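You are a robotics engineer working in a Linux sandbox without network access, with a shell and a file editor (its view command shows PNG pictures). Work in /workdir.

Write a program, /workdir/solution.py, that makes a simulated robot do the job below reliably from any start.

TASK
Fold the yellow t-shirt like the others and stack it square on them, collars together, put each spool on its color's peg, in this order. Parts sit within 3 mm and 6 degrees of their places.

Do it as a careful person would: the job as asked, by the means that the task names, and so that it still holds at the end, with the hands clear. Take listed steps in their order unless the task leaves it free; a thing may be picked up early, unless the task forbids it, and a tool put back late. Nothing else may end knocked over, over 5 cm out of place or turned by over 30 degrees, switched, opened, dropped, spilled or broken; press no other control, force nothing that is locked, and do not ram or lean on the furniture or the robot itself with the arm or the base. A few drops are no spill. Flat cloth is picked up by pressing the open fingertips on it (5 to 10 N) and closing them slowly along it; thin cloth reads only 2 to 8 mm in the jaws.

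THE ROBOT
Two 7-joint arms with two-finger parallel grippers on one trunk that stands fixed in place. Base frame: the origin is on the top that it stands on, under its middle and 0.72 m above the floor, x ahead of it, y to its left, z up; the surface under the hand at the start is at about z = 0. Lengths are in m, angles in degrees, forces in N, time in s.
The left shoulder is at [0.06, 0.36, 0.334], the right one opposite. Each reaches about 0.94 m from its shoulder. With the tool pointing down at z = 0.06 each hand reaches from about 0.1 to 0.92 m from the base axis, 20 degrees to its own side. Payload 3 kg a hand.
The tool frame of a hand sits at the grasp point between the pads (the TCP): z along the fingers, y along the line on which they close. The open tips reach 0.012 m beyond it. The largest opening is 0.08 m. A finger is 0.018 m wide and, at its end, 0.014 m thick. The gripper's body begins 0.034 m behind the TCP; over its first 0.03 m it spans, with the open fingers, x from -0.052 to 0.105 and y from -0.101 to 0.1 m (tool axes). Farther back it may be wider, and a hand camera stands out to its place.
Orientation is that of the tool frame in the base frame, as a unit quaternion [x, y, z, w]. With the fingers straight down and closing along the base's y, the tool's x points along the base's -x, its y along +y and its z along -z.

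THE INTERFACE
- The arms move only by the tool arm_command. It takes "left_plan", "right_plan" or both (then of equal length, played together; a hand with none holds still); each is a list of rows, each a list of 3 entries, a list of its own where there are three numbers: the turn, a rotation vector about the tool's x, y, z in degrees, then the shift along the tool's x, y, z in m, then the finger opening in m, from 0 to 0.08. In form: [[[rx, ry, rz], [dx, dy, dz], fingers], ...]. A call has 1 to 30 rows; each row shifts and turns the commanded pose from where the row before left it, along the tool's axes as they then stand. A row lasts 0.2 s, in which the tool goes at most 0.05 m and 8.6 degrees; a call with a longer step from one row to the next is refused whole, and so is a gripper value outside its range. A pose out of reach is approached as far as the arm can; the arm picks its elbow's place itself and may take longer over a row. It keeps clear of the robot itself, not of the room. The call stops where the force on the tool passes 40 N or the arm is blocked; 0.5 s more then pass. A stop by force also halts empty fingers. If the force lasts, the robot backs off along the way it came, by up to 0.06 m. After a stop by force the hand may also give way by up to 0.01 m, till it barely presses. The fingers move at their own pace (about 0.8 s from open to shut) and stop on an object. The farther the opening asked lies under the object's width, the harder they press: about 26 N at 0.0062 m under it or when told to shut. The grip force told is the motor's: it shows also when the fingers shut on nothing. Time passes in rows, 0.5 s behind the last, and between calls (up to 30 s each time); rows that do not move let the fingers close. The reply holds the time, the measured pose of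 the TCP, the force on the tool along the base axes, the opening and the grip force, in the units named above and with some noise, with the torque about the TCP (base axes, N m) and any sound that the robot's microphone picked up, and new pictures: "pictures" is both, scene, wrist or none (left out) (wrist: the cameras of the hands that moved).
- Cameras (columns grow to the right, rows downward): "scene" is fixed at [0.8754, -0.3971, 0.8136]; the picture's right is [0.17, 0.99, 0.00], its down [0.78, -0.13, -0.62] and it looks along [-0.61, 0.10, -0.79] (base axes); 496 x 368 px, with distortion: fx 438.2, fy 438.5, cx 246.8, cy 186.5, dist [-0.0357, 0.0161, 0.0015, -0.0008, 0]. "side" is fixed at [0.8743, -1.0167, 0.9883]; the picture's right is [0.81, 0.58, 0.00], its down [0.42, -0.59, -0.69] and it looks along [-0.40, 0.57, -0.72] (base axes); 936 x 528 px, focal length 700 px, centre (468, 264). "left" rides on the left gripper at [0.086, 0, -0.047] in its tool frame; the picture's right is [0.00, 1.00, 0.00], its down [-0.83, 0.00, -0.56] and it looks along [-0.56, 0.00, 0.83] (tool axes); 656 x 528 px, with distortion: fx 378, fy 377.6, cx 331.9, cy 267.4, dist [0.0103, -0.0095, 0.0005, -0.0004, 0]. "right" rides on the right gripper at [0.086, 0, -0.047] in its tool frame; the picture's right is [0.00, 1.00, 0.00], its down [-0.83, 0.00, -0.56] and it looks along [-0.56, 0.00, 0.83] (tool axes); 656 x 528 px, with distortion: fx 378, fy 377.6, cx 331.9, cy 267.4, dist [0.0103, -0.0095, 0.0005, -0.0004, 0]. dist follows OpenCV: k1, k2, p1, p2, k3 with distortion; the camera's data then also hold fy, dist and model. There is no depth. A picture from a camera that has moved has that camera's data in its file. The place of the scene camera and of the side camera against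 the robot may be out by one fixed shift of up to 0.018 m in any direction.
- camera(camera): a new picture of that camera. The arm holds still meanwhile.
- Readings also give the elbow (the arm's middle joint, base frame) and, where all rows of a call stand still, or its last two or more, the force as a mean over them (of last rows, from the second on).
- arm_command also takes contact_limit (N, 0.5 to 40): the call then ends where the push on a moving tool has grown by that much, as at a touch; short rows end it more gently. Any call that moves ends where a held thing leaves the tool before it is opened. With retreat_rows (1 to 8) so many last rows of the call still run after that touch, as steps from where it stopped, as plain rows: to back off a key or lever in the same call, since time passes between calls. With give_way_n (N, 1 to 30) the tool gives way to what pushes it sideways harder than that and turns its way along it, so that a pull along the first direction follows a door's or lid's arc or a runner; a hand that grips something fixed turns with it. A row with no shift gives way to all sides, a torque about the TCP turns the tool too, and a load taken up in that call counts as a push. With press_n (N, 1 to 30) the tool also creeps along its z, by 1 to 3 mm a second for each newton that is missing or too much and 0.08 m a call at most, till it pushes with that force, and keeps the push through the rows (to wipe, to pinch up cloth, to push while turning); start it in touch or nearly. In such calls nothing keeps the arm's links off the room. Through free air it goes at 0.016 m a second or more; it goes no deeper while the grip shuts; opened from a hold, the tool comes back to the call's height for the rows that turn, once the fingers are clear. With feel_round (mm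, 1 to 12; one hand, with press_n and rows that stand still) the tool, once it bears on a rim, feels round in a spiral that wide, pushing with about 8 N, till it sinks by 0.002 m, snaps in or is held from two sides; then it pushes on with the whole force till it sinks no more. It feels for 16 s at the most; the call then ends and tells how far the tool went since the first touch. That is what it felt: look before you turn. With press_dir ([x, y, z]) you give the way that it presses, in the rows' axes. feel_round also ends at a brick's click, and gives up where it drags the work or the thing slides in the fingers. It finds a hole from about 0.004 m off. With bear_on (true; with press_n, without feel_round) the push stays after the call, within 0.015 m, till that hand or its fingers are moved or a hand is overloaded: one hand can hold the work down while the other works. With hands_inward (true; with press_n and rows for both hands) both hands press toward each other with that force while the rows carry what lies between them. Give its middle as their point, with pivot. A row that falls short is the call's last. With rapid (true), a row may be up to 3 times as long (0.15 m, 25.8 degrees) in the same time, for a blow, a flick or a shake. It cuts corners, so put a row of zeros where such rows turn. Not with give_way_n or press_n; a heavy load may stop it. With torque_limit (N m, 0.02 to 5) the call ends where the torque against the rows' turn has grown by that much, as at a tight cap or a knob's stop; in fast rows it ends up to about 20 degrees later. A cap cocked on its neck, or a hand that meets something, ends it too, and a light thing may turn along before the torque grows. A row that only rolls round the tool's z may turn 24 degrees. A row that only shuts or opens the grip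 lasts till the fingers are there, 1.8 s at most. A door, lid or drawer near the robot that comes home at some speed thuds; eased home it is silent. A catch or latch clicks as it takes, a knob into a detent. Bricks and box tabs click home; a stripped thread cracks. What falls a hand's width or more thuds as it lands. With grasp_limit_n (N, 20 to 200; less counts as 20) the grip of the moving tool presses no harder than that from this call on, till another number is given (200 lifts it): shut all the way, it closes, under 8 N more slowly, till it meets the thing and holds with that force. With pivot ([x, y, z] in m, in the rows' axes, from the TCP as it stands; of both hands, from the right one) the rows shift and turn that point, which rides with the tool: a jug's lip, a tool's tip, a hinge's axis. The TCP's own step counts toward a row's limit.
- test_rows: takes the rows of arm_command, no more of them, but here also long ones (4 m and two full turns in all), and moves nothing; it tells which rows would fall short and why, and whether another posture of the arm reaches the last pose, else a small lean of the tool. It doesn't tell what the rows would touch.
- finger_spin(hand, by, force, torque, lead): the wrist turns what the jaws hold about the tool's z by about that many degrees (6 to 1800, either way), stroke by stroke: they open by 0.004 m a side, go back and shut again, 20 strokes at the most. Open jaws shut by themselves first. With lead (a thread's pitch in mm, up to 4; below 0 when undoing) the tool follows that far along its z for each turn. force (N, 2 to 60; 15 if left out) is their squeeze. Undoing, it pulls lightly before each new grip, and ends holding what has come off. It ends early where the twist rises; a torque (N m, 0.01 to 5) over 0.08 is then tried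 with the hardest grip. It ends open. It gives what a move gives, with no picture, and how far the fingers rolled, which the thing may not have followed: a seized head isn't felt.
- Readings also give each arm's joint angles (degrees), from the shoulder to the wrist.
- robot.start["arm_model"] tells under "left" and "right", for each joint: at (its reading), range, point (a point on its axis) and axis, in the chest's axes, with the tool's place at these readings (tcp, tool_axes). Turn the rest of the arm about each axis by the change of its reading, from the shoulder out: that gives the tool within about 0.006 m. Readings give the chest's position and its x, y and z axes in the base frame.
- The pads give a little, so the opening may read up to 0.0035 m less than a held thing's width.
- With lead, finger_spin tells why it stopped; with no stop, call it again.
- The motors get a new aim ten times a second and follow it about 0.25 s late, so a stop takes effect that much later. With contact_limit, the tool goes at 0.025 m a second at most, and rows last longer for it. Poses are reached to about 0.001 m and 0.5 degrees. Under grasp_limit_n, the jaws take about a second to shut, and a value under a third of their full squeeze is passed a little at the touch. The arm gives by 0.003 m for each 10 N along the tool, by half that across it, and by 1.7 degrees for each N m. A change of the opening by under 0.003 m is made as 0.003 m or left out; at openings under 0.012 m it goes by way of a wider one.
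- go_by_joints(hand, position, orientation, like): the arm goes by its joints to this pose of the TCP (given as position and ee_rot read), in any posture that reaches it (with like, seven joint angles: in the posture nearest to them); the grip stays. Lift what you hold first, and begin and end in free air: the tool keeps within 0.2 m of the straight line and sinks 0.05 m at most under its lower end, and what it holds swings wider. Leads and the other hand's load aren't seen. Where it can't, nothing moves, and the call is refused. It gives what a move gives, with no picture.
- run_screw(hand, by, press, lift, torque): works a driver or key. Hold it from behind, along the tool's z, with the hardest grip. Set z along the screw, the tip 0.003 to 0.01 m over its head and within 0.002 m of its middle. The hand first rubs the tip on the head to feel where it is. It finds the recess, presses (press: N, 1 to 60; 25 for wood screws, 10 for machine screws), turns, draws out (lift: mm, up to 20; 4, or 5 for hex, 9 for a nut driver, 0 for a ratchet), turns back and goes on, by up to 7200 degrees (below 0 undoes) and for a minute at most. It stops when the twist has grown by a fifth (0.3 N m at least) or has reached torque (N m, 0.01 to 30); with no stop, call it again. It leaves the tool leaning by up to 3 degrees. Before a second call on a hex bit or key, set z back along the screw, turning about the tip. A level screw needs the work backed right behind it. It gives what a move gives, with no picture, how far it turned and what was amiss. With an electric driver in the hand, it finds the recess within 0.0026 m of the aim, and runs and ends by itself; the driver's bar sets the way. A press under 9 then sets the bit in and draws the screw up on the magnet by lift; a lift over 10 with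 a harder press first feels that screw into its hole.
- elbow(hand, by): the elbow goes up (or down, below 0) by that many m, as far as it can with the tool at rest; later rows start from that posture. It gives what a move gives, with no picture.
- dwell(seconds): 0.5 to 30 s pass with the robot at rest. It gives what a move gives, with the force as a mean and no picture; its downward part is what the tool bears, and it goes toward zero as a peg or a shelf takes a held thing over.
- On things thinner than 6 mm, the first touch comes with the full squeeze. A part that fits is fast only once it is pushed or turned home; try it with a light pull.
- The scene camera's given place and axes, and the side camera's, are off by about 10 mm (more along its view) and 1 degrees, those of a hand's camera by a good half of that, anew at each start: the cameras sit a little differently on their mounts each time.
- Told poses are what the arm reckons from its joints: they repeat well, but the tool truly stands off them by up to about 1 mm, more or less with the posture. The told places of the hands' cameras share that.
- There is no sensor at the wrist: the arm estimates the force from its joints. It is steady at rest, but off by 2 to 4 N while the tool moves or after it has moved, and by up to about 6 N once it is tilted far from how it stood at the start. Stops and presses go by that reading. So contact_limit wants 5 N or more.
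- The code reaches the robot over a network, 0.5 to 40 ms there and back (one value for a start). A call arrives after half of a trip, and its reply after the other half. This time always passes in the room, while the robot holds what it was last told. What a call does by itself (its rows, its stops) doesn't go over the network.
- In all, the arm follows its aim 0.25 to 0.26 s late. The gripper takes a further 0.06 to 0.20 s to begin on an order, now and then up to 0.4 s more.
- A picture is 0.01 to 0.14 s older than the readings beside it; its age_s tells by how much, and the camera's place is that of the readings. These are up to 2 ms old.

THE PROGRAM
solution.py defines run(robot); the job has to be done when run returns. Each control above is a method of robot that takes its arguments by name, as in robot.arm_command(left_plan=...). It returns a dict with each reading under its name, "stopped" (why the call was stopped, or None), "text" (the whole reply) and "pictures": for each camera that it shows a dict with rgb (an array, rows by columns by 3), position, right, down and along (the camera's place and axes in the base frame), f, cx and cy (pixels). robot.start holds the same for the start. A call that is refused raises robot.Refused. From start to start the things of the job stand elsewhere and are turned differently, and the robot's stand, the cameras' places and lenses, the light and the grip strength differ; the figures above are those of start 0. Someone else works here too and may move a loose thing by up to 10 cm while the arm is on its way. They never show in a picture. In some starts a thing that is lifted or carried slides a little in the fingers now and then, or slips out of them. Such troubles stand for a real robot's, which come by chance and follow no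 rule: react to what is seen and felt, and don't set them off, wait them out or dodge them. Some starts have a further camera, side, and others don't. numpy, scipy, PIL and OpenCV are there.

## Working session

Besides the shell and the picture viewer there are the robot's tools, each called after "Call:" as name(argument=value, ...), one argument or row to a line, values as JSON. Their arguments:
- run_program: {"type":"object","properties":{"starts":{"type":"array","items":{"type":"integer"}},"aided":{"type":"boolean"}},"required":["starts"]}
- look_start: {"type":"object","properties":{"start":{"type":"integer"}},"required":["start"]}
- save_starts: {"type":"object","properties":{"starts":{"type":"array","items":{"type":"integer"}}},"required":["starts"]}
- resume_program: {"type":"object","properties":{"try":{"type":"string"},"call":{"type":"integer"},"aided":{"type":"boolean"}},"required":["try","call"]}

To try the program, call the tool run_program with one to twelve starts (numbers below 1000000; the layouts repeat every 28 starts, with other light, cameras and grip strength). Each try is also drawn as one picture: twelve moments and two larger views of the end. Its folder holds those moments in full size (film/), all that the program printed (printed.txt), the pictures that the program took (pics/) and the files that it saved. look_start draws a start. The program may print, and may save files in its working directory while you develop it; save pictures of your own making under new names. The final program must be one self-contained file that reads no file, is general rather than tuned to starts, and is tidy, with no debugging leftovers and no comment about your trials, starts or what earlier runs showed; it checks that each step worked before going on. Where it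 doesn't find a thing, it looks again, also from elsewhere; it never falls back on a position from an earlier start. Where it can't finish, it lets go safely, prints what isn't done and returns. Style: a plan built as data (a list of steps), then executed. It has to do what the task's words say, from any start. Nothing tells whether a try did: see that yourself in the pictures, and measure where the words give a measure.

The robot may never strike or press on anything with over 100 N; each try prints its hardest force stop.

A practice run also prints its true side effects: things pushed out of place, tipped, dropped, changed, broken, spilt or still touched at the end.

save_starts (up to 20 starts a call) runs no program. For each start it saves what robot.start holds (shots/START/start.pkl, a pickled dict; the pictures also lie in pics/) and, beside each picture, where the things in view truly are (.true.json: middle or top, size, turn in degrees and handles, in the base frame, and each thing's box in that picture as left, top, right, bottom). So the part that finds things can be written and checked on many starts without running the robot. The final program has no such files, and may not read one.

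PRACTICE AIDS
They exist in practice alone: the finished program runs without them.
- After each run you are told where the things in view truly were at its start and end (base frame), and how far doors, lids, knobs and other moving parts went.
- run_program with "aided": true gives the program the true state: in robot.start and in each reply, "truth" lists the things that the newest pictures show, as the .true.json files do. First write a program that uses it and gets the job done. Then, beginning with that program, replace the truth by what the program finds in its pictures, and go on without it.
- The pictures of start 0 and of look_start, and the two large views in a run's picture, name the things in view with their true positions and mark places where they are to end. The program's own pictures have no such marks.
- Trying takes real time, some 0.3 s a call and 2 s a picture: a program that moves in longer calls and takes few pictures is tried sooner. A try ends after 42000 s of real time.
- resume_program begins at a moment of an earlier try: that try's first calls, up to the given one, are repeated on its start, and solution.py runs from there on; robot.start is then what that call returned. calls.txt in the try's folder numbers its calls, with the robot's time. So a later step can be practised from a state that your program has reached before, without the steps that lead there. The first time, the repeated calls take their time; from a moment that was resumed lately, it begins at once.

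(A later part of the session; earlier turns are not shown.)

```bash
cd /workdir/dev; cat p4_cloth.py p5_fold.py
```

```text
# ---------------------------------------------------------------- finding the shirts

class Outline:
    """The outline of the largest patch of a mask on a plan."""

    def __init__(self, plan, mask):
        patches = contours_of(cv2.morphologyEx((mask & plan.seen).astype(np.uint8), cv2.MORPH_OPEN, disc(2)))
        if not patches or cv2.contourArea(patches[0]) * plan.cell ** 2 < 0.004:
            raise NotSeen("no garment is in view")
        self.plan, self.mask = plan, filled(patches[0], mask.shape)
        self.area = self.mask.sum() * plan.cell ** 2
        self.edge = plan.points(patches[0][:, 0])
        self.centre = plan.points(np.argwhere(self.mask).mean(axis=0)[::-1])
        in_sight = cv2.erode(plan.seen.astype(np.uint8), disc(3), borderValue=0)
        self.cut = (in_sight[patches[0][:, 0, 1], patches[0][:, 0, 0]] == 0).sum() > 25

    def whole(self):
        if self.cut:
            raise NotSeen("a garment is partly out of view")
        return self

    def mirror_frame(self, angles):
        """The frame on the outline's centre whose heading is its best axis of symmetry."""
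        tree = KDTree(self.edge[:, :2])

        def lopsidedness(angle):
            frame = Frame(self.centre, angle)
            s, t = frame.local(self.edge[::3]).T
            return np.minimum(tree.query(frame.point(s[:, None], -t[:, None])[:, :2])[0], 0.01).mean()

        return Frame(self.centre, min(angles, key=lopsidedness))

    def bounds(self, frame):
        """The least and the greatest s and t."""
        local = frame.local(self.edge)
        return local.min(axis=0), local.max(axis=0)

    def across(self, frame, s):
        """The t of the right and of the left edge at s."""
        local = frame.local(self.edge)
        t = local[np.abs(local[:, 0] - s) < 0.002, 1]
        if len(t) < 2:
            raise NotSeen("a garment is shorter than expected")
        return t.min(), t.max()


def yellow_outline(view, centre, z=CLOTH_HEIGHT, size=(0.7, 0.8)):
    plan = Plan(view, centre, size, z)
    return Outline(plan, is_yellow(plan.hsv))


@dataclass
class Shirt:
    """The shirt as it lay spread out; s runs from the collar to the hem."""
    frame: Frame
    length: float
    half_width: float
    sleeve_s: float
    sleeve_reach: float


def find_shirt(view, centre):
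    outline = yellow_outline(view, centre).whole()
    frame = outline.mirror_frame(np.arange(-45, 45, 0.25))
    (collar, right), (hem, left) = outline.bounds(frame)
    frame = Frame(frame.point(collar, (left + right) / 2), frame.angle)
    local = frame.local(outline.edge)
    shirt = Shirt(frame, hem - collar, np.ptp(outline.across(frame, 0.85 * (hem - collar))) / 2,
                  local[local[:, 1].argmax(), 0], (left - right) / 2)
    if shirt.sleeve_s > shirt.length / 2 or shirt.sleeve_reach < 1.2 * shirt.half_width:
        raise NotSeen("no shirt lies spread out with its collar toward the robot")
    return shirt


@dataclass
class Pile:
    """The top shirt of the pile; s runs from its middle away from the collar."""
    frame: Frame
    length: float
    width: float
    height: float


def pile_outline(view, centre, z):
    """The outline of the patch of one colour, other than yellow, that is shaped like a folded shirt."""
    plan = Plan(view, centre, (0.6, 0.6), z)
    coloured = plan.seen & (plan.hsv[..., 1] > 75) & (plan.hsv[..., 2] > 20) & ~is_yellow(plan.hsv)
    hue = plan.hsv[..., 0].astype(int)
    for band in np.argsort(-np.bincount(hue[coloured] // 10, minlength=18))[:4]:
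        mask = coloured & (np.abs((hue - 10 * band + 85) % 180 - 90) < 16)
        patches = contours_of(cv2.morphologyEx(mask.astype(np.uint8), cv2.MORPH_OPEN, disc(2)))
        if patches:
            hull = cv2.convexHull(patches[0])
            narrow, long = sorted(np.array(cv2.minAreaRect(hull)[1]) * plan.cell)
            if 0.12 < narrow and long < 0.34 and cv2.contourArea(hull) * plan.cell ** 2 > 0.85 * narrow * long:
                outline = Outline(plan, filled(hull, mask.shape))
                if not outline.cut:
                    return outline
    raise NotSeen("no pile is in view")


def level_of(first, second, centre):
    """The height at which two views of the cloth round a point agree best."""
    def agreement(z):
        a, b = (weave(Plan(view, centre, (0.14, 0.14), z)) for view in (first, second))
        return np.corrcoef(a.ravel(), b.ravel())[0, 1]

    return max(np.arange(0.01, 0.12, 0.002), key=agreement)


def find_pile(view, centre, height):
    outline = pile_outline(view, centre, height)
    frame = outline.mirror_frame(np.arange(-90, 90, 0.5))
    low, high = outline.bounds(frame)
    frame = Frame(frame.point(*(low + high) / 2), frame.angle)
    s, t = frame.local(outline.plan.points(np.argwhere(outline.mask)[:, ::-1])).T
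    brightness = outline.plan.hsv[..., 2][outline.mask]
    if brightness[s < -0.05].mean() > brightness[s > 0.05].mean():     # the collar makes its end the darker one
        frame.angle += 180
    return Pile(frame, *(high - low), height)


# ---------------------------------------------------------------- folding

REST = {"left": Pose(np.array([0.45, 0.38, 0.32]), down(0, 20), FULL_OPENING),
        "right": Pose(np.array([0.47, -0.50, 0.30]), down(0, 20), FULL_OPENING)}
SIDES = {"left": 1, "right": -1}
PRESS = 7.0                 # N on the cloth while it is pinched up
BITE = 0.028                # how much of an edge goes into the jaws
LANDING_HEIGHT = 0.04       # a fold is let go this high, so that the hand's body stays over the spools
STRIP_SHIFT = 0.045         # the strip is made this far left of the shirt's middle, away from the spools
NEAR_PITCH = {"left": 12.0, "right": 0.0}       # the left hand works at the collar, close to its own shoulder


@dataclass
class Job:
    """What is known of the scene."""
    rig: Rig
    middle: np.ndarray = None
    shirt: Shirt = None
    pile: Pile = None
    outline: Outline = None
    pegs: list = ()
    spools: dict = field(default_factory=dict)

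    def cloth(self):
        """The yellow shirt's outline on the table; it is looked at anew after each touch."""
        if self.outline is None:
            self.rig.move({"right": [REST["right"]]})
            self.outline = self.rig.search("left", lookouts(self.middle, 0.53),
                                           lambda view: yellow_outline(view, self.middle).whole())
        return self.outline

    def half_strip(self, hand):
        """Half the folded strip's width at a hand's end; it is less at the shoulders, which spread again later."""
        return self.pile.width / 2 - (K['taper'] if hand == "left" else K['half'])


def rest_hands(job):
    """Take both hands up and aside, into easy postures."""
    rig = job.rig
    rig.attempt({hand: [Pose(at_height(rig.pose(hand).position, max(rig.pose(hand).position[2], 0.2)))] for hand in HANDS})
    for hand in reversed(HANDS):
        rig.unwind(hand, REST[hand])
        rig.move({hand: [REST[hand]]})


def lay_cloth_down(job):
    """After a failure: lower what the hands still hold, let it go and take them up."""
    rig, job.outline = job.rig, None
    holding = [hand for hand in HANDS if rig.asked[hand] < 0.012]
    if any(rig.pose(hand).opening > 0.001 for hand in holding):
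        rig.attempt({hand: [Pose(at_height(rig.pose(hand).position, min(rig.pose(hand).position[2], 0.08)))] for hand in holding},
                    contact_limit=10)
    rig.attempt({hand: [Pose(opening=max(rig.asked[hand], 0.04)), Pose(), Pose()] for hand in HANDS})
    rest_hands(job)


def locate_shirt(job):
    ahead = np.array([0.365, -0.08, 0.0])
    job.rig.move({"right": [REST["right"]]})
    job.middle = job.rig.search("left", lookouts(ahead, 0.53), lambda view: yellow_outline(view, ahead).centre)


def learn_mount(job, hand):
    """Work out how the hand's camera sits on its mount, from views of the spread shirt."""
    rig, spot = job.rig, job.middle + [0.035, 0, 0]
    rig.move({other: [REST[other]] for other in HANDS if other != hand})
    views = []
    for yaw, pitch, away in ((0, 25, 0.45), (35, 20, 0.27), (0, 0, 0.24), (-80, 15, 0.25)):
        rig.attempt({hand: [aimed_at(spot, away, down(yaw * SIDES[hand], pitch))]})
        views.append(rig.look(hand))
    mount, misfit = fit_mount(views, spot, CLOTH_HEIGHT)
    rig.move({hand: [REST[hand]]})
    if misfit > 0.0006:
        raise StepFailed("the views of the shirt do not agree")
    rig.mounts[hand] = mount


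def measure_pile(job):
    rig, beside = job.rig, job.middle + [0.03, 0.38, 0]
    centre = rig.search("left", lookouts(beside, 0.45), lambda view: pile_outline(view, beside, 0.04).centre)
    first = rig.look("left")
    job.pile = rig.search("left", lookouts(centre - [0, 0.04, 0], 0.38),
                          lambda view: find_pile(view, centre, level_of(first, view, centre)))


def measure_shirt(job):
    job.shirt = job.rig.search("left", lookouts(job.middle, 0.53), lambda view: find_shirt(view, job.middle))
    job.middle = job.shirt.frame.point(job.shirt.length / 2, 0)


def check_hold(rig, hands):
    empty = [hand for hand in hands if rig.pose(hand).opening < 0.001]
    if empty:
        raise StepFailed(f"the {empty[0]} hand has no cloth")


def pinch(job, holds, slide):
    """Press the open fingertips on the cloth at the holds and shut them, sliding by that much meanwhile."""
    rig, job.outline = job.rig, None
    rig.move({hand: [hold] for hand, hold in holds.items()})
    for _ in range(4):
        rig.move({hand: [Pose()] * 5 for hand in holds}, press_n=PRESS)
        if all(rig.reply[hand + "_ft_force"][2] > 0.7 * PRESS for hand in holds):
            break
    shares = np.linspace(0, 1, 6)[1:]
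    rig.attempt({hand: [rig.shifted(hand, share * slide + 1e-5 * UP, hold.opening + share * (0.012 - hold.opening))
                        for share in shares] for hand, hold in holds.items()}, press_n=PRESS)
    rig.move({hand: [rig.shifted(hand, 0.003 * UP), Pose(opening=0.0), Pose(), Pose()] for hand in holds})


def hover(rig, holds, height):
    rig.move({hand: [replace(hold, position=hold.position + height * UP)] for hand, hold in holds.items()})


def pinch_left_edge(job, edges, roll=0):
    """Pinch the shirt's left edge at each hand's (s, t); returns the t at which each hand then holds it."""
    frame, opening, holds, held = job.shirt.frame, 0.042, {}, {}
    for hand, (s, t) in edges.items():
        off_pile = np.abs(job.pile.frame.local(frame.point(s, t))) - [job.pile.length / 2, job.pile.width / 2]
        room = np.linalg.norm(np.maximum(off_pile, 0)) - 0.032
        held[hand] = t + min(opening - BITE, room) - opening
        holds[hand] = tip_at(frame.point(s, held[hand] + opening / 2, 0.007), down(frame.angle, NEAR_PITCH[hand], roll), opening)
    hover(job.rig, holds, 0.07)
    pinch(job, holds, -(opening - 0.012) / 2 * heading(frame.angle + 90))
    check_hold(job.rig, holds)
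    return {hand: frame.local(job.rig.pose(hand).position)[1] for hand in holds}


@dataclass
class Swing:
    """One hand's part in a fold: it holds the cloth at s, that far from the fold's line at t."""
    s: float
    line: float
    radius: float


def swing_paths(frame, swings, stages):
    return {hand: [tip_at(frame.point(swing.s, swing.line + out * swing.radius, max(up * swing.radius, LANDING_HEIGHT)),
                          down(frame.angle, pitch[hand == "right"], roll)) for out, up, pitch, roll in stages]
            for hand, swing in swings.items()}


# The stages of a swing: way left of the line and height (both in radii), the left and right hand's pitch, and roll.
RISE = [(0.55, 0.6, (10, 6), 0), (0, 0.95, (5, 12), 0)]
DRAG = [(0.52, 0.85, (26, 0), 0), (0, 0.95, (18, 0), -12)]
FALL = [(-0.6, 0.6, (5, 12), 10), (-0.9, 0, (5, 12), 20)]


def release(rig, hands, onward, rotation=None):
    """Let the cloth go, draw the fingers on and out from under it, and rise while turning to a rotation."""
    check_hold(rig, hands)
    rig.move({hand: [Pose(opening=0.03), rig.shifted(hand, onward + 0.01 * UP),
                     replace(rig.shifted(hand, onward + 0.08 * UP), rotation=rotation)] for hand in hands}, step=0.025)


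def land(job, swings):
    """Bring the held edge down to the right of the fold's line, let it go and take the hands away."""
    rig, frame = job.rig, job.shirt.frame
    rig.move(swing_paths(frame, swings, FALL), step=0.025)
    release(rig, swings, -0.035 * heading(frame.angle + 90), down(0, 8))


def loose_edges(job):
    """Where the left edge still lies beyond the first fold's line: (s, t) by the hand that takes it."""
    shirt, outline = job.shirt, job.cloth()
    stations = {"left": shirt.sleeve_s + 0.022, "right": shirt.length - 0.023}
    edges = {hand: (s, outline.across(shirt.frame, s)[1]) for hand, s in stations.items()}
    return {hand: (s, t) for hand, (s, t) in edges.items() if t > job.half_strip(hand) + 0.03}


def fold_side_in(job):
    edges = loose_edges(job)
    if edges:
        held, lines = pinch_left_edge(job, edges), {hand: job.half_strip(hand) - K['deep'] for hand in HANDS}
        swings = {hand: Swing(s, lines[hand], max(held[hand] - lines[hand], 0.02)) for hand, (s, _) in edges.items()}
        job.rig.move(swing_paths(job.shirt.frame, swings, RISE), step=0.025)
        check_hold(job.rig, swings)
        land(job, swings)
    if loose_edges(job):
        raise StepFailed("the left side is not folded in")


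def right_edges(job, outlines):
    """The t of the right sleeve's tip (by the left hand's outline) and of the right side near the hem."""
    shirt = job.shirt
    sleeve = shirt.frame.local(outlines["left"].edge)
    return {"left": sleeve[sleeve[:, 0] < shirt.length / 2, 1].min(),
            "right": outlines["right"].across(shirt.frame, shirt.length - 0.04)[0]}


def turn_over(job):
    """Lift the folded left edge, draw the shirt to the left and lay it face up on its right side."""
    rig, shirt, frame, outline = job.rig, job.shirt, job.shirt.frame, job.cloth()
    stations = {"left": 0.07, "right": shirt.length - 0.033}
    flaps = {hand: reach - job.half_strip(hand) - K['deep'] for hand, reach in zip(HANDS, (shirt.sleeve_reach, shirt.half_width))}
    before = right_edges(job, dict.fromkeys(HANDS, outline))
    held = pinch_left_edge(job, {hand: (s, outline.across(frame, s)[1]) for hand, s in stations.items()}, K['roll'])
    swings = {hand: Swing(s, STRIP_SHIFT + job.pile.width / 2, held[hand] - before[hand] - flaps[hand])
              for hand, s in stations.items()}
    rig.move({hand: [rig.shifted(hand, 0.04 * UP)] + path for hand, path in swing_paths(frame, swings, DRAG).items()},
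             step=0.03)
    check_hold(rig, HANDS)
    after = right_edges(job, {hand: yellow_outline(rig.look(hand), job.middle) for hand in HANDS})
    for hand, swing in swings.items():
        swing.line = after[hand] + flaps[hand]
    land(job, swings)


def is_strip(job):
    stations = np.linspace(0.12, 0.88, 12) * job.shirt.length
    return all(np.ptp(job.cloth().across(job.shirt.frame, s)) < job.pile.width + 0.05 for s in stations)


def fold_other_side_in(job):
    if not is_strip(job):
        turn_over(job)
    if not is_strip(job):
        raise StepFailed("the right side is not folded in")


def strip_frame(job):
    """The frame along the middle of the folded strip, from its collar end, and the strip's length."""
    outline, frame = job.cloth(), job.shirt.frame
    (collar, _), (hem, _) = outline.bounds(frame)
    near, far = (frame.point(s, np.mean(outline.across(frame, s))) for s in (collar + 0.05, hem - 0.04))
    frame = Frame(near, math.degrees(math.atan2(far[1] - near[1], far[0] - near[0])))
    (collar, _), (hem, _) = outline.bounds(frame)
    return Frame(frame.point(collar, 0), frame.angle), hem - collar


def crosswise(frame, hand, out, back=0.0):
    """The jaws close along the frame's heading; the wrist leans outward, and the fingers back toward the collar."""
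    return down(frame.angle - 90 * SIDES[hand], -out, -back * SIDES[hand])


def laying_paths(job, spread, hang, back, right_out, right_back):
    """Paths that touch the hanging ends down at the pile's collar end and lay the fold at its other end."""
    pile = job.pile
    near, far, top = -pile.length / 2, pile.length / 2, pile.height
    stages = [(near - K['drag'], top + hang + 0.015, 0), (near - K['drag'] + 0.005, top + hang - 0.025, 0),
              (-0.005 - K['drag'], top + 0.55 * hang, 0.5), (far - 0.02 - K['drag'], top + 0.03, 1), (far - 0.02, top + 0.025, 1)]
    leans = {"left": (K['lean1'], 0), "right": (right_out, right_back)}
    return {hand: [tip_at(pile.frame.point(s, spread[hand], z),
                          crosswise(pile.frame, hand, out, back + share * (last - back))) for s, z, share in stages]
            for hand, (out, last) in leans.items()}


def stack(job):
    """Lift the strip by its middle and lay it, folded in half, on the pile."""
    rig = job.rig
    frame, length = strip_frame(job)
    hang = length / 2 + 0.006
    spread = max(np.ptp(job.cloth().across(frame, hang + 0.03)) / 2 - K['inset'], 0.04)
    rig.move({hand: [tip_at(frame.point(hang, side * 0.2, 0.17), crosswise(frame, hand, K['lean0']))] for hand, side in SIDES.items()})
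    for outward in (0.0, 0.008, 0.016):
        holds = {hand: tip_at(frame.point(hang, side * (spread + outward), 0.011), crosswise(frame, hand, K['lean0']), 0.05)
                 for hand, side in SIDES.items() if not 0.0055 < rig.pose(hand).opening < 0.02}
        if holds:
            if outward: print("   thin", [round(rig.pose(h).opening, 4) for h in HANDS])  # DEV
            if outward:
                rig.move({hand: [Pose(opening=0.05)] for hand in holds})
            hover(rig, holds, 0.01 if outward else 0.07)
            pinch(job, holds, np.zeros(3))
    rig.move({hand: [rig.shifted(hand, 0.03 * UP)] for hand in HANDS}, step=0.02)
    check_hold(rig, HANDS)
    spread = {hand: frame.local(rig.pose(hand).position + rig.pose(hand).rotation.apply([0, 0, TIP]))[1] for hand in HANDS}
    print("   gaps", [round(rig.pose(h).opening, 4) for h in HANDS], "spread", np.round(list(spread.values()), 3))  # DEV
    rise = [(0.3, 0.5 * hang), (0.9, 0.9 * hang), (1.0, job.pile.height + hang + 0.015)]
    rig.move({hand: [tip_at(frame.point(hang - share * K['peel'], spread[hand], z), crosswise(frame, hand, K['lean1'], 20 * share))
                     for share, z in rise] for hand, side in SIDES.items()}, step=0.03)
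    for back, right_lean in itertools.product(K['backs'], ((K['lean1'], 0), (K['lean1'], -20), (40, -15), (45, -30))):
        paths = laying_paths(job, spread, hang, back, *right_lean)
        onward = 0.02 * heading(job.pile.frame.angle)
        if rig.can_follow({hand: path + [Pose(path[-1].position + 1.5 * onward + 0.08 * UP)] for hand, path in paths.items()}):
            break
    else:
        raise StepFailed("the pile is out of reach")
    print("   lean", back, right_lean)  # DEV
    rig.move({hand: path[:1] + [Pose()] * 3 for hand, path in paths.items()}, step=0.03)
    check_hold(rig, HANDS)
    rig.move({hand: path[1:] for hand, path in paths.items()}, step=0.025)
    release(rig, HANDS, onward)
    rig.move({hand: [tip_at(job.pile.frame.point(0.03, side * 0.18, 0.22), down(-45 * side, 0))] for hand, side in SIDES.items()})


def check_stack(job):
    pile = job.pile
    job.rig.move({"right": [REST["right"]]})
    outline = job.rig.search("left", lookouts(pile.frame.origin, 0.45),
                             lambda view: yellow_outline(view, pile.frame.origin, pile.height + 0.02, (0.5, 0.5)).whole())
    low, high = outline.bounds(pile.frame)
    half = np.array([pile.length, pile.width]) / 2
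    print("   packet", (low + half).round(3), (high - half).round(3), [np.round(outline.across(pile.frame, s), 3) for s in (-0.07, 0.07)])  # DEV
    if max(np.abs(low + half).max(), np.abs(high - half).max()) > 0.025:
        raise StepFailed("the folded shirt is not square on the pile")
```

```bash
cd /workdir/dev; cat p6_parts.py p8_run.py dbg.py e12.py ids.py
```

```text
# ---------------------------------------------------------------- finding spools and pegs

SPOOL_RADIUS, SPOOL_HEIGHT = 0.0155, 0.044
DISC_RADIUS, BOARD_HEIGHT, PEG_HEIGHT = 0.021, 0.021, 0.057     # each peg stands on a disc of its colour
BOARD_MARGIN = 0.028                                            # from the outer pegs to the board's edge
WOOD_TINT = np.array([0.25, -0.45])                             # of a spool's flanges, against white
SPOKES = np.array([heading(angle) for angle in range(0, 360, 4)])


def ring(centre, radii):
    return centre + SPOKES[:, None] * np.reshape(radii, (-1, 1))


def fit_circle(view, centre, radius):
    """The centre of the level circle of that radius near a point, and the share of its rim that shows."""
    for slack in (0.004, 0.0015):
        radii = np.arange(radius - slack, radius + slack, 0.0001)
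        rgb, seen = view.sample(ring(centre, radii))
        change = np.linalg.norm(gaussian_filter1d(rgb.astype(float), 3, axis=1, order=1), axis=2)
        usable = seen.all(axis=1) & (change.max(axis=1) > 0.8)
        if usable.sum() < 20:
            return centre, 0.0
        rim = SPOKES[usable, :2] * radii[change.argmax(axis=1)][usable, None]
        fit = least_squares(lambda shift: np.linalg.norm(rim - shift, axis=1) - radius, np.zeros(2),
                            loss="cauchy", f_scale=slack / 6, x_scale=0.001)
        centre = centre + np.append(fit.x, 0)
    return centre, (np.abs(fit.fun) < 0.0006).sum() / len(SPOKES)


def peaks(plan, score, least, apart):
    """The places where the score is over least and the best within apart."""
    best = cv2.dilate(score, disc(round(apart / plan.cell)))
    found = []
    for point in plan.points(np.argwhere((score == best) & (score > least))[:, ::-1]):
        if all(distance(point, other) > apart for other in found):
            found.append(point)
    return found


def local_mean(values, region):
    return cv2.filter2D(values.astype(np.float32), -1, (region / region.sum()).astype(np.float32))


def ring_mean(plan, values, inner, outer):
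    reach = math.ceil(outer / plan.cell)
    radii = np.hypot(*np.mgrid[-reach:reach + 1, -reach:reach + 1]) * plan.cell
    return local_mean(values, (radii >= inner) & (radii <= outer))


def is_wood(hsv):
    return (hsv[..., 0] >= 7) & (hsv[..., 0] <= 27) & (hsv[..., 1] > 55) & (hsv[..., 2] > 70)


def spool_tops(view, centre, floor, size=(0.6, 1.0)):
    """The tops of the spools that stand at that height: light wooden discs with a dark hole."""
    plan = Plan(view, centre, size, floor + SPOOL_HEIGHT)
    bright = plan.hsv[..., 2]
    hole = 1 - ring_mean(plan, bright, 0, 0.002) / (ring_mean(plan, bright, 0.007, 0.012) + 1)
    wooden = ring_mean(plan, is_wood(plan.hsv) & plan.seen, 0.007, 0.012)
    tops = []
    for point in peaks(plan, hole * (wooden > 0.8) * plan.seen, 0.3, 0.015):
        top, share = fit_circle(view, point, SPOOL_RADIUS)
        if share > 0.45 and distance(top, point) < 0.0025:
            tops.append(top)
    return tops


def seen_at(view, points, z):
    """Where the lines of sight to points cross the level plane at height z."""
    return points + (view.position - points) * ((z - points[..., 2:]) / (view.position[2] - points[..., 2:]))


def tint(colour):
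    """A colour's leaning to red and to blue, whatever its brightness."""
    levels = np.log(np.asarray(colour, np.float32) + 4)
    return levels[..., [0, 2]] - levels[..., [1]]


@dataclass(eq=False)
class Spool:
    """A loose spool; if it lies on its side, angle is the heading of its axis."""
    middle: np.ndarray
    angle: float = None

    @property
    def top(self):
        return self.middle + (SPOOL_HEIGHT / 2 if self.angle is None else SPOOL_RADIUS) * UP

    def thread(self, view, spools):
        """The colours of its thread, where no spool's top hides it."""
        if self.angle is None:
            toward = at_height(view.position - self.middle, 0)
            facing = SPOKES[SPOKES @ toward > 0.75 * np.linalg.norm(toward)]
            points = self.middle + 0.9 * SPOOL_RADIUS * facing[:, None] + np.linspace(-0.013, 0.011, 25)[:, None] * UP
        else:
            s, t = np.mgrid[-10:11, -5:6][..., None] * 0.001
            points = Frame(self.middle, self.angle).point(s, t, self.top[2] - 0.003)
        rgb, seen = view.sample(points)
        for top, depth in itertools.product([spool.top for spool in spools if spool.angle is None], (0, 0.006)):
            seen &= np.linalg.norm((seen_at(view, points, top[2] - depth) - top)[..., :2], axis=-1) > SPOOL_RADIUS + 0.0005
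        return rgb[seen]


def lying_spools(view, centre, floor, size, white, standing):
    """The spools that lie on their side at that height: two wooden flanges with no wood between or beside them."""
    plan = Plan(view, centre, size, floor + 1.4 * SPOOL_RADIUS, cell=0.0015)
    wood = np.clip((0.36 - np.linalg.norm(tint(plan.rgb) - tint(white) - WOOD_TINT, axis=2)) / 0.15, 0, 1)
    wood = (wood * np.clip(plan.hsv[..., 2] / white.max() * 7 - 2.2, 0, 1) * plan.seen).astype(np.float32)
    for top in standing:
        ends = plan.cells(seen_at(view, np.array([top, top - SPOOL_HEIGHT * UP]), plan.z))
        cv2.line(wood, *ends.round().astype(int).tolist(), 0, round(2.4 * SPOOL_RADIUS / plan.cell))
    grid, angles, scores = np.moveaxis(np.mgrid[-20:21, -20:21], 0, -1) * plan.cell, range(-90, 90, 6), []
    for angle in angles:
        s, t = np.moveaxis(Frame(np.zeros(2), angle).local(grid), -1, 0)
        flanges = [(np.abs(s - end) < 0.0018) & (np.abs(t) < 0.0145) for end in (-0.02, 0.02)]
        bare = (np.abs(s) < 0.014) & (np.abs(t) < 0.02) | (np.abs(s) < 0.022) & (np.abs(np.abs(t) - 0.02) < 0.002)
        scores.append(np.minimum(*(local_mean(wood, flange) for flange in flanges)) - 1.5 * local_mean(wood, bare))
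    best = np.argmax(scores, axis=0)
    return [Spool(at_height(point, floor + SPOOL_RADIUS), angles[best[tuple(plan.cells(point).round().astype(int)[::-1])]])
            for point in peaks(plan, np.max(scores, axis=0), 0.35, 0.028)]


@dataclass(eq=False)
class Peg:
    foot: np.ndarray
    colour: np.ndarray
    filled: bool = False

    @property
    def name(self):
        hue, saturation, _ = cv2.cvtColor(np.uint8([[self.colour]]), cv2.COLOR_RGB2HSV)[0, 0].astype(int)
        hues = {"red": 0, "orange": 15, "yellow": 28, "green": 65, "blue": 108, "purple": 140}
        return "white" if saturation < 70 else min(hues, key=lambda name: abs((hue - hues[name] + 90) % 180 - 90))


def find_pegs(view, centre):
    """The pegs' feet and colours: bright discs on a dark board."""
    plan = Plan(view, centre, (0.6, 0.6), BOARD_HEIGHT)
    bright = plan.hsv[..., 2]
    step = 1 - ring_mean(plan, bright, DISC_RADIUS + 0.001, DISC_RADIUS + 0.004) / (
        ring_mean(plan, bright, DISC_RADIUS - 0.004, DISC_RADIUS - 0.001) + 1)
    fits = [fit_circle(view, point, DISC_RADIUS) for point in peaks(plan, step * plan.seen, 0.2, DISC_RADIUS)]
    return [Peg(foot, np.median(view.sample(ring(foot, [0.012, 0.015, 0.018]))[0], axis=(0, 1)))
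            for foot, share in fits if share > 0.6]


def palest(pegs):
    return min((peg.colour for peg in pegs), key=lambda colour: np.linalg.norm(tint(colour)))


def match_colours(threads, pegs):
    """The index of the thread that belongs to each empty peg; thread is paler than paint, the more so seen aslant."""
    white, empty = tint(palest(pegs)), [peg for peg in pegs if not peg.filled]
    strengths = np.linspace(0.3, 1.0, 15)[:, None]
    unlike = np.array([[np.linalg.norm(tint(thread) - white - strengths * (tint(peg.colour) - white), axis=1).min()
                        for thread in threads] for peg in empty]).reshape(len(empty), len(threads))
    return {empty[row]: column for row, column in zip(*linear_sum_assignment(unlike ** 2)) if unlike[row, column] < 0.45}


# ---------------------------------------------------------------- the plan

@dataclass
class Step:
    """One step of the plan. Its action checks its own result; after a failure, recover makes ready for another attempt."""
    name: str
    action: Callable
    recover: Callable
    attempts: int = 2
    arguments: tuple = ()


LOOKING = [
    Step("find the yellow shirt", locate_shirt, rest_hands),
    Step("calibrate the right camera", learn_mount, rest_hands, arguments=("right",)),
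    Step("find the pegs", measure_pegs, rest_hands),
    Step("calibrate the left camera", learn_mount, rest_hands, arguments=("left",)),
    Step("measure the pile", measure_pile, rest_hands),
    Step("measure the shirt", measure_shirt, rest_hands),
]
FOLDING = [
    Step("fold the shirt's left side in", fold_side_in, lay_cloth_down, attempts=3),
    Step("fold the shirt's right side in", fold_other_side_in, lay_cloth_down),
    Step("lay the shirt folded on the pile", stack, lay_cloth_down),
    Step("have the shirt square on the pile", check_stack, rest_hands, attempts=1),
]
LEAVING = [Step("take the hands away", rest_hands, rest_hands)]


def spool_steps(job):
    return [Step(f"put the {peg.name} spool on its peg", put_on_peg, put_spool_away, attempts=6, arguments=(peg,))
            for peg in job.pegs]


def perform(job, step):
    """Try a step till it works; returns whether it did."""
    troubles = (StepFailed, job.rig.robot.Refused)
    for attempt in range(1, step.attempts + 1):
        try:
            step.action(job, *step.arguments)
            return True
        except troubles as trouble:
            blocked = isinstance(trouble, Blocked)
            print(f"{step.name}, attempt {attempt}: {trouble}"[:130], "t=%.0f" % job.rig.reply["clock"])  # DEV
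        try:
            step.recover(job)
        except troubles as trouble:
            print(f"{step.name}, recovery: {trouble}")
        if blocked:
            break
    return False


def execute(job, steps):
    """Perform steps that build on each other; returns those that are left undone."""
    return list(itertools.dropwhile(lambda step: perform(job, step), steps))


def run(robot):
    job = Job(Rig(robot))
    undone = execute(job, LOOKING + FOLDING)
    postponed = [step for step in spool_steps(job) if not perform(job, step)]
    undone += [step for step in postponed + LEAVING if not perform(job, step)]
    for step in undone:
        print("Not done:", step.name)
    if not job.pegs:
        print("Not done: put the spools on their pegs")

import pickle
_look, _attempt, _n = Rig.look, Rig.attempt, [0]
def look(self, hand):
    v = _look(self, hand)
    pickle.dump(dict(pic=v.picture, hand=(v.hand.position, v.hand.rotation.as_quat(), v.hand.opening), mount=self.mounts[hand], clock=self.reply["clock"], truth=self.reply.get("truth")), open("v%03d%s.pkl" % (_n[0], hand[0]), "wb"))
    _n[0] += 1
    return v
def attempt(self, paths, step=0.045, **options):
    why = _attempt(self, paths, step, **options)
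    with open("log.txt", "a") as f:
        f.write("t=%.1f v%d %s %s | " % (self.reply["clock"], _n[0], options, why) + " ".join("%s %s F=%s gap=%.4f g=%.0f" % (h[0], self.pose(h).position.round(4), np.round(self.reply[h + "_ft_force"], 1), self.pose(h).opening, self.reply[h + "_grip_force"]) for h in paths) + "\n")
        if why: f.write(self.reply["text"] + "\n")
    if why and not options.get("contact_limit"): print("  ! t=%.0f" % self.reply["clock"], why[:90], [l[:170] for l in self.reply["text"].split("\n") if "out of reach" in l])
    return why
Rig.look, Rig.attempt = look, attempt
K = dict(half=0.002, taper=0.01, inset=0.045, lean0=30, lean1=30, peel=0.10, drag=0.0, backs=(20, 35, 50, 0), deep=0.016, roll=-3)
VAR = {s: dict(taper=t) for t, S in ((0.006, (6, 10, 17, 22)), (0.010, (7, 19, 23, 27)), (0.014, (12, 15, 21, 26))) for s in S}
_c, DROPS = [0], {}
def carry(rig, peg, path):
    _c[0] += 1
    if _c[0] not in DROPS:
        return rig.move({"right": path}, step=0.025)
    D = DROPS[_c[0]]
    if isinstance(D, tuple):
        rig.move({"right": [Pose(path[0].position + [D[0], 0, 0], down(D[1], 30)), Pose(rotation=down(D[1], -15)), Pose(path[0].position + [D[0], 0, -0.02])]})
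        rig.attempt({"right": [Pose(opening=0.045), Pose(), Pose()]})
        raise StepFailed("test drop %s" % (D,))
    rows = rig.rows({"right": path}, 0.025, 8.0)["right"]
    left = np.cumsum([np.linalg.norm(r[1]) for r in rows][::-1])[::-1]
    for r, l in zip(rows, left):
        if l <= D: r[2] = 0.045
    rig.reply = rig.robot.arm_command(right_plan=(rows + [[[0, 0, 0], [0, 0, 0], 0.045]])[:30]); rig.asked["right"] = 0.045
    raise StepFailed("test drop %s" % D)
def _strip(job):
    o = job.cloth(); f, L = strip_frame(job)
    print("   strip", round(f.angle, 1), *[round(float(np.ptp(o.across(f, s))), 3) for s in (0.05, 0.112, 0.25, 0.41)])
FOLDING.insert(2, Step("strip", _strip, rest_hands))
_run = run
def run(robot):
    s = start_id(robot); K.update(VAR[s]); i = list(VAR).index(s)
    DROPS.update({2: (0.06, 0.09, 0.12, 0.16)[i % 4], 6: (0.0, (-50, -20, 20)[i % 3])})
    _run(robot)
IDS = {0: [0.8754, -0.3971, 0.8136], 1: [1.2608, -0.1727, 0.9162], 2: [0.1766, -0.7699, 0.8107], 3: [0.9098, 0.1975, 0.5828], 4: [-0.1072, -0.7034, 0.6886], 5: [0.954, -0.5144, 0.6561], 6: [0.8395, -0.5632, 0.7182], 7: [1.0747, -0.5999, 0.9582], 8: [0.8104, -0.684, 0.687], 9: [0.8312, -0.6467, 0.7023], 10: [0.2524, -0.9256, 0.6238], 11: [0.6897, -0.6378, 0.8031], 12: [1.0555, -0.6178, 1.0279], 13: [-0.084, -0.6499, 0.8184], 14: [0.7542, -0.5781, 0.743], 15: [0.0676, -0.8642, 0.6389], 16: [0.3832, -0.9518, 0.8393], 17: [0.9836, -0.5067, 0.604], 18: [1.1012, -0.4706, 1.0684], 19: [0.7389, -1.1026, 0.9277], 20: [0.8604, -0.6408, 0.6847], 21: [1.0546, -0.3006, 0.6598], 22: [0.2824, 0.4397, 0.6527], 23: [0.8307, 0.1729, 0.5786], 24: [-0.0625, -0.8072, 0.5665], 25: [0.4055, 0.3877, 0.5868], 26: [0.2081, -1.153, 0.8645], 27: [0.9394, 0.076, 0.5936], 28: [0.947, -0.4392, 0.7646], 29: [0.9221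, -0.7283, 1.0857], 30: [0.164, -0.8271, 0.7525], 31: [0.705, -0.6531, 0.7813]}
def start_id(robot):
    p = robot.start["pictures"]["scene"]["position"]
    return min(IDS, key=lambda s: np.linalg.norm(np.array(IDS[s]) - p))
```

```bash
cd /workdir/dev; cat p7_spools.py
```

```text
# ---------------------------------------------------------------- spools

RIGHT_SHOULDER = np.array([0.06, -0.36, 0.334])
SPOOL_PITCH = 30.0          # leaning the fingers back lets the right hand reach the pegs close to its shoulder
SPOOL_OPENING = 0.044
GRIP_DEPTH = 0.007          # the TCP's depth under a standing spool's top
SAFE_HEIGHT = 0.085         # of the TCP: below it the hand goes down only by feel
CARRY_HEIGHT = 0.113        # of the TCP: a carried spool's foot then clears the spools on the pegs
TIPPING_PITCHES = (-24.0, 62.0)     # a lying spool that is taken at the first stands on its foot at the second


def box(*spans):
    """Points throughout a box, close enough together that no spool fits between them."""
    return np.array(list(itertools.product(*(np.linspace(a, b, math.ceil((b - a) / 0.012) + 1) for a, b in spans))))


HAND_SHAPE = np.vstack([box((-0.024, 0.024), (-0.1, 0.1), (-0.1, -0.034)),          # the body, in the tool frame
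                        box((-0.052, -0.03), (-0.021, 0.021), (-0.09, -0.045)),     # the box on its back
                        box((0.065, 0.105), (-0.022, 0.022), (-0.07, -0.034)),      # the camera
                        box((-0.045, 0.045), (-0.09, 0.045), (-0.15, -0.105))])     # the wrist


def bearing(point):
    """The heading of a point from the right shoulder."""
    return math.degrees(math.atan2(point[1] - RIGHT_SHOULDER[1], point[0] - RIGHT_SHOULDER[0]))


def board_middle(job):
    return np.mean([peg.foot for peg in job.pegs], axis=0)


def off_board(job, points):
    """How far points lie outside the board, which reaches a margin beyond its outer pegs."""
    centre, size, angle = cv2.minAreaRect(np.float32([peg.foot[:2] for peg in job.pegs]))
    return (np.abs(Frame(np.array(centre), angle).local(points)) - np.divide(size, 2)).max(axis=-1) - BOARD_MARGIN


def floor_at(job, point):
    """The height of what lies under a point: the board or the table."""
    return BOARD_HEIGHT if off_board(job, point) < 0.004 else 0.0


def free_spot(job):
    """A clear place on the table for a spool, where the shirt lay."""
    spots = [at_height(job.middle + [x, y, 0], 0) for x in (0.05, -0.02, 0.12) for y in (-0.04, 0.04)]
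    return max(spots, key=lambda spot: min([0.16] + [distance(spot, spool.middle) for spool in job.spools.values()]))


def measure_pegs(job):
    def whole_board(view):
        pegs = find_pegs(view, near)
        if len(pegs) < max(count, 1):
            raise NotSeen("the pegs are not all in view")
        return pegs

    rig, near, count = job.rig, job.middle + [-0.05, -0.38, 0], 0
    rig.move({"left": [REST["left"]]})
    pegs = rig.search("right", lookouts(near, 0.4), whole_board)
    near, count = np.mean([peg.foot for peg in pegs], axis=0), len(pegs)
    job.pegs = sorted(rig.search("right", lookouts(near, 0.27), whole_board), key=lambda peg: peg.foot[0])


def follow_board(job, view):
    """The board is loose: move the pegs to where the view shows it now. Returns the pegs that it shows."""
    shown = {peg: found.foot for found in find_pegs(view, board_middle(job)) for peg in job.pegs
             if not peg.filled and found.name == peg.name and np.linalg.norm(tint(found.colour) - tint(peg.colour)) < 0.4}
    if shown:
        was, now = np.array([peg.foot for peg in shown]), np.array(list(shown.values()))
        a, b = ((points - points.mean(axis=0)) @ [1, 1j, 0] for points in (was, now))
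        turn = Rotation.from_rotvec(np.angle(np.vdot(a, b)) * UP)
        for peg in job.pegs:
            peg.foot = shown.get(peg, now.mean(axis=0) + turn.apply(peg.foot - was.mean(axis=0)))
    return shown


def standing_tops(job, view, centre, size=(0.6, 1.0)):
    """The tops of all upright spools in a view: on the table, on the board and on the pegs."""
    return [top for floor in (0.0, BOARD_HEIGHT) for top in spool_tops(view, centre, floor, size) if floor_at(job, top) == floor]


def loose_spools(job, view, centre, size=(0.6, 1.0), lying=False):
    """The spools in a view that stand off the pegs, or those that lie."""
    tops = standing_tops(job, view, centre, size)
    if not lying:
        return [Spool(top - SPOOL_HEIGHT / 2 * UP) for top in tops if all(distance(top, peg.foot) > 0.012 for peg in job.pegs)]
    tops += [peg.foot + SPOOL_HEIGHT * UP for peg in job.pegs if peg.filled]
    return [spool for floor in (0.0, BOARD_HEIGHT) for spool in lying_spools(view, centre, floor, size, palest(job.pegs), tops)
            if floor_at(job, spool.middle) == floor]


def confirmed(sightings):
    """The spools that were sighted more than once in the same place."""
    spools = []
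    for first, second in itertools.combinations(sightings, 2):
        if (distance(first.middle, second.middle) < (0.005 if first.angle is None else 0.012)
                and all(distance(first.middle, spool.middle) > 0.025 for spool in spools)):
            spools.append(first)
    return spools


def review_board(job):
    """Find the board again, and see which pegs bear a spool."""
    def find(view):
        shown = follow_board(job, view)
        tops = spool_tops(view, board_middle(job), BOARD_HEIGHT)
        if not shown and not tops:
            raise NotSeen("the board is not in view")
        for peg in job.pegs:
            peg.filled |= peg not in shown and any(distance(top, peg.foot) < 0.008 for top in tops)

    job.rig.move({"left": [REST["left"]]})
    job.rig.search("right", lookouts(board_middle(job) + [0.02, 0, 0], 0.33), find)


def survey(job):
    """Find the loose spools, and tell by their thread which peg each belongs to."""
    review_board(job)
    rig, area = job.rig, at_height(board_middle(job), 0.02) + [0.17, 0, 0]
    wanted, centre = sum(not peg.filled for peg in job.pegs), area + [-0.11, 0.2, 0]
    poses = [overlooking(area + [0.02, 0, 0], 0.46)]
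    poses += [aimed_at(area + [0.01, 0, 0], 0.38, down(0, 28, roll)) for roll in (30, -30)]
    poses += [overlooking(area + [x, y, 0], 0.38) for x, y in
              ((-0.1, -0.08), (-0.14, 0.08), (0, 0.26), (-0.16, 0.32), (-0.14, 0.46), (0, 0.5))]
    views, upright, lying = [], [], []
    job.spools = {}
    for pose in poses:
        if len(job.spools) == wanted:
            break
        rig.attempt({"right": [pose]})
        views.append(rig.look("right"))
        upright += loose_spools(job, views[-1], centre)
        if len(views) >= 3:
            spools = confirmed(upright)
            if len(spools) < wanted:
                lying += [loose_spools(job, view, centre, lying=True) for view in views[len(lying):]]
                spools += confirmed(sum(lying, []))
            threads = {spool: np.concatenate([spool.thread(view, spools) for view in views]) for spool in spools}
            spools = [spool for spool in spools if len(threads[spool]) > 100]
            matches = match_colours([np.median(threads[spool], axis=0) for spool in spools], job.pegs)
            job.spools = {peg: spools[index] for peg, index in matches.items()}
    print("    survey", len(views), [(p.name[:2], s.middle.round(3).tolist(), s.angle) for p, s in job.spools.items() if s.angle is not None or s.middle[2] > 0.03], wanted - len(job.spools))  # DEV


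def clearance(job, pose, spared=None):
    """How near the hand at that pose comes to the table, the board, a peg or a spool."""
    fingers = [(x, side * (pose.opening / 2 + y), z) for x in (-0.009, 0, 0.009) for side in (-1, 1)
               for y, z in ((0, TIP), (0.007, TIP), (0.014, TIP), (0, -0.006), (0.015, -0.006), (0.026, -0.025))]
    points = pose.position + pose.rotation.apply(np.vstack([fingers, HAND_SHAPE]))
    posts = [(peg.foot + SPOOL_HEIGHT * UP, SPOOL_RADIUS) if peg.filled else (at_height(peg.foot, PEG_HEIGHT), 0.004)
             for peg in job.pegs]
    posts += [(spool.top + along * heading(spool.angle or 0), SPOOL_RADIUS) for spool in job.spools.values()
              if spool is not spared for along in ([0] if spool.angle is None else [-0.012, 0.012])]
    gaps = [np.maximum(np.linalg.norm((points - top)[:, :2], axis=1) - radius, points[:, 2] - top[2]) for top, radius in posts]
    return np.min(gaps + [points[:, 2], np.maximum(off_board(job, points), points[:, 2] - BOARD_HEIGHT)])


def raised(pose, height):
    return replace(pose, position=pose.position + height * UP)


def lifted(pose, z):
    return replace(pose, position=at_height(pose.position, max(z, pose.position[2] + 0.04)))


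def best_pose(job, poses, enough, spared=None):
    """Of the poses that the hand can come down to, the first with enough room round it, else the roomiest."""
    room = [min(clearance(job, pose, spared), enough) for pose in poses]
    for index in np.argsort(np.negative(room), kind="stable")[:40]:
        if room[index] > 0 and job.rig.can_follow({"right": [lifted(poses[index], 0.13), poses[index]]}):
            return poses[index]
    raise Blocked("the hand has no room there, or cannot reach it")


def upright_grips(position):
    """The poses that hold a standing spool at a position, the least turned first."""
    yaws = sorted(range(-100, 101, 10), key=lambda yaw: abs(yaw + 21))
    return [Pose(position, down(yaw, SPOOL_PITCH), SPOOL_OPENING) for yaw in yaws if abs(yaw - bearing(position)) < 100]


def check_grip(rig):
    if rig.pose("right").opening < 0.02:
        raise StepFailed("the spool is not in the fingers")


def grasp(rig, grip, spool):
    """Come down on a spool, grip it and lift it; returns where its middle is in the tool frame."""
    rig.move({"right": [lifted(grip, SAFE_HEIGHT)]})
    rig.move({"right": [grip]}, contact_limit=10)
    rig.move({"right": [Pose(opening=grip.opening - 0.01), Pose(opening=0.0), Pose()]})
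    check_grip(rig)
    hand = rig.pose("right")
    rig.move({"right": [Pose(at_height(hand.position, CARRY_HEIGHT))]}, step=0.03)
    return hand.rotation.inv().apply(spool.middle - hand.position) * [1, 0, 1]


def set_down(rig, position, rotations):
    """Carry the held spool over a place, turning through the rotations, lower it till it touches and let go."""
    over = at_height(position, CARRY_HEIGHT + 0.01)
    rig.move({"right": [Pose(at_height(rig.pose("right").position, over[2]))]
              + [Pose(over, rotation) for rotation in rotations]}, step=0.03)
    check_grip(rig)
    rig.attempt({"right": [Pose(position - 0.003 * UP)]}, contact_limit=7)
    back = -0.03 * rotations[-1].apply([0, 0, 1])
    rig.move({"right": [Pose(opening=rig.pose("right").opening + 0.014), Pose(), Pose(), Pose(), rig.shifted("right", back),
                        rig.shifted("right", back + 0.1 * UP), Pose(rotation=down(0, SPOOL_PITCH))]}, step=0.03)


def lying_grips(spool):
    """The poses that take a lying spool: those that can tip it up, and others, across it or by its ends."""
    def turned(turns):
        facing = bearing(spool.middle)
        offsets = [(spool.angle + turn - facing + 180) % 360 - 180 for turn in turns]
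        return [facing + offset for offset in sorted(offsets, key=abs) if abs(offset) < 105]

    place, rolls = spool.middle + 0.006 * UP, (0, 12, -12, 22, -22)
    tipping = [Pose(place - 0.009 * heading(yaw), down(yaw, TIPPING_PITCHES[0], roll), SPOOL_OPENING)
               for roll in rolls[:3] for yaw in turned((0, 180))]
    across = [Pose(place + along * heading(yaw), down(yaw, pitch, roll), 0.04) for along in (0, 0.012, -0.012)
              for roll in rolls for pitch in (0, 20, -20, 35) for yaw in turned((0, 180))]
    ends = [Pose(place + along * heading(yaw), down(yaw, pitch), 0.054) for along in (0, 0.005, -0.005)
            for pitch in (0, 20, -20, 35) for yaw in turned((90, -90))]
    return tipping, across + ends


def move_lying_spool(job, peg):
    """Take a lying spool to a free spot; stand it up there if there was room for a grip that allows it."""
    def nearest(view):
        near = loose_spools(job, view, rough.middle, (0.1, 0.1), lying=True)
        if not near:
            raise NotSeen("the lying spool is no longer where it was")
        return min(near, key=lambda spool: distance(spool.middle, rough.middle))

    rig, rough = job.rig, job.spools.pop(peg)
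    spool = rig.search("right", lookouts(rough.middle, 0.25), nearest)
    tipping, others = lying_grips(spool)
    grip, spot = best_pose(job, tipping + others, 0.003), free_spot(job)
    print("    lying", spool.middle.round(3), spool.angle, "tips", any(grip is pose for pose in tipping), "open", grip.opening, "room %.3f" % clearance(job, grip))  # DEV
    rig.move({"right": [lifted(grip, 0.13)]})
    hold = grasp(rig, grip, spool)
    if any(grip is pose for pose in tipping):
        moved = Spool(at_height(spot, SPOOL_HEIGHT / 2))
        rotations = [down(bearing(spot), pitch) for pitch in (0, TIPPING_PITCHES[1])]
    else:
        turn = bearing(spot) - bearing(spool.middle)
        moved = Spool(at_height(spot, SPOOL_RADIUS), spool.angle + turn)
        rotations = [Rotation.from_rotvec(turn * UP, degrees=True) * grip.rotation]
    set_down(rig, moved.middle - rotations[-1].apply(hold), rotations)
    job.spools[peg] = moved


def pick_spool(job, peg):
    """Grip the peg's standing spool and lift it; returns where its middle is in the tool frame."""
    rig, spool = job.rig, job.spools[peg]
    grip = best_pose(job, upright_grips(spool.top - GRIP_DEPTH * UP), 0.008, spool)
    rig.move({"right": [lifted(grip, 0.13), lifted(grip, SAFE_HEIGHT)]})
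    seen = loose_spools(job, rig.look("right"), spool.middle, (0.2, 0.2))
    target = min(seen, key=lambda other: distance(other.middle, spool.middle), default=None)
    if target is None or distance(target.middle, spool.middle) > 0.018 or any(
            min(distance(other.middle, known.middle) for known in job.spools.values()) > 0.018 for other in seen):
        raise NotSeen("the spools no longer stand where they did")
    del job.spools[peg]
    return grasp(rig, replace(grip, position=target.top - GRIP_DEPTH * UP), target)


def seat_spool(job, peg, hold):
    """Bring the held spool over its peg from the board's front, lower it home and let go."""
    rig = job.rig
    seat = replace(best_pose(job, upright_grips(peg.foot + (SPOOL_HEIGHT - GRIP_DEPTH) * UP), 0.008), opening=None)
    front = np.array([max(other.foot[0] for other in job.pegs) + 0.07, peg.foot[1], CARRY_HEIGHT])
    aside = at_height(peg.foot - 0.03 * seat.rotation.apply([1, 0, 0]), CARRY_HEIGHT)
    carry(rig, peg, [Pose(front, seat.rotation), Pose(aside)])  # DEV
    if peg not in follow_board(job, rig.look("right")) or distance(peg.foot, seat.position) > 0.02:
        raise NotSeen("the peg is no longer where it was")
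    check_grip(rig)
    seat.position = peg.foot + SPOOL_HEIGHT / 2 * UP - seat.rotation.apply(hold)
    rig.move({"right": [raised(seat, 0.055), raised(seat, 0.046)]}, step=0.02)
    rig.attempt({"right": [raised(seat, -0.002)]}, contact_limit=6)
    for width in (2, 5):
        if rig.pose("right").position[2] > seat.position[2] + 0.02:
            print("    feel", width, round(rig.pose("right").position[2] - seat.position[2], 4))  # DEV
            rig.attempt({"right": [Pose()] * 10}, press_n=8, feel_round=width, press_dir=seat.rotation.inv().apply(-UP).tolist())
    if rig.pose("right").position[2] > seat.position[2] + 0.02:
        raise StepFailed("the spool does not go on the peg")
    rig.move({"right": [Pose(opening=0.04), Pose(), rig.shifted("right", 0.06 * UP)]}, step=0.03)
    if not any(distance(top, peg.foot) < 0.012 for top in spool_tops(rig.look("right"), peg.foot, BOARD_HEIGHT, (0.06, 0.06))):
        raise StepFailed("the spool does not sit on the peg")
    peg.filled = True


def put_on_peg(job, peg):
    if peg not in job.spools:
        survey(job)
    if peg.filled:
        return
    if peg not in job.spools:
        raise Blocked("the spool is nowhere to be seen")
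    for _ in range(2):
        if job.spools[peg].angle is not None:
            move_lying_spool(job, peg)
    if job.spools[peg].angle is not None:
        raise StepFailed("the spool could not be stood up")
    seat_spool(job, peg, pick_spool(job, peg))


def put_spool_away(job):
    """After a failure: set a spool that is still held down on the table, and forget where the spools were."""
    rig = job.rig
    try:
        if rig.asked["right"] < 0.02 < rig.pose("right").opening:
            spot = at_height(free_spot(job), SPOOL_RADIUS)
            turn = bearing(spot) - bearing(rig.pose("right").position)
            set_down(rig, spot, [Rotation.from_rotvec(turn * UP, degrees=True) * rig.pose("right").rotation])
    finally:
        job.spools = {}
        rest_hands(job)
```

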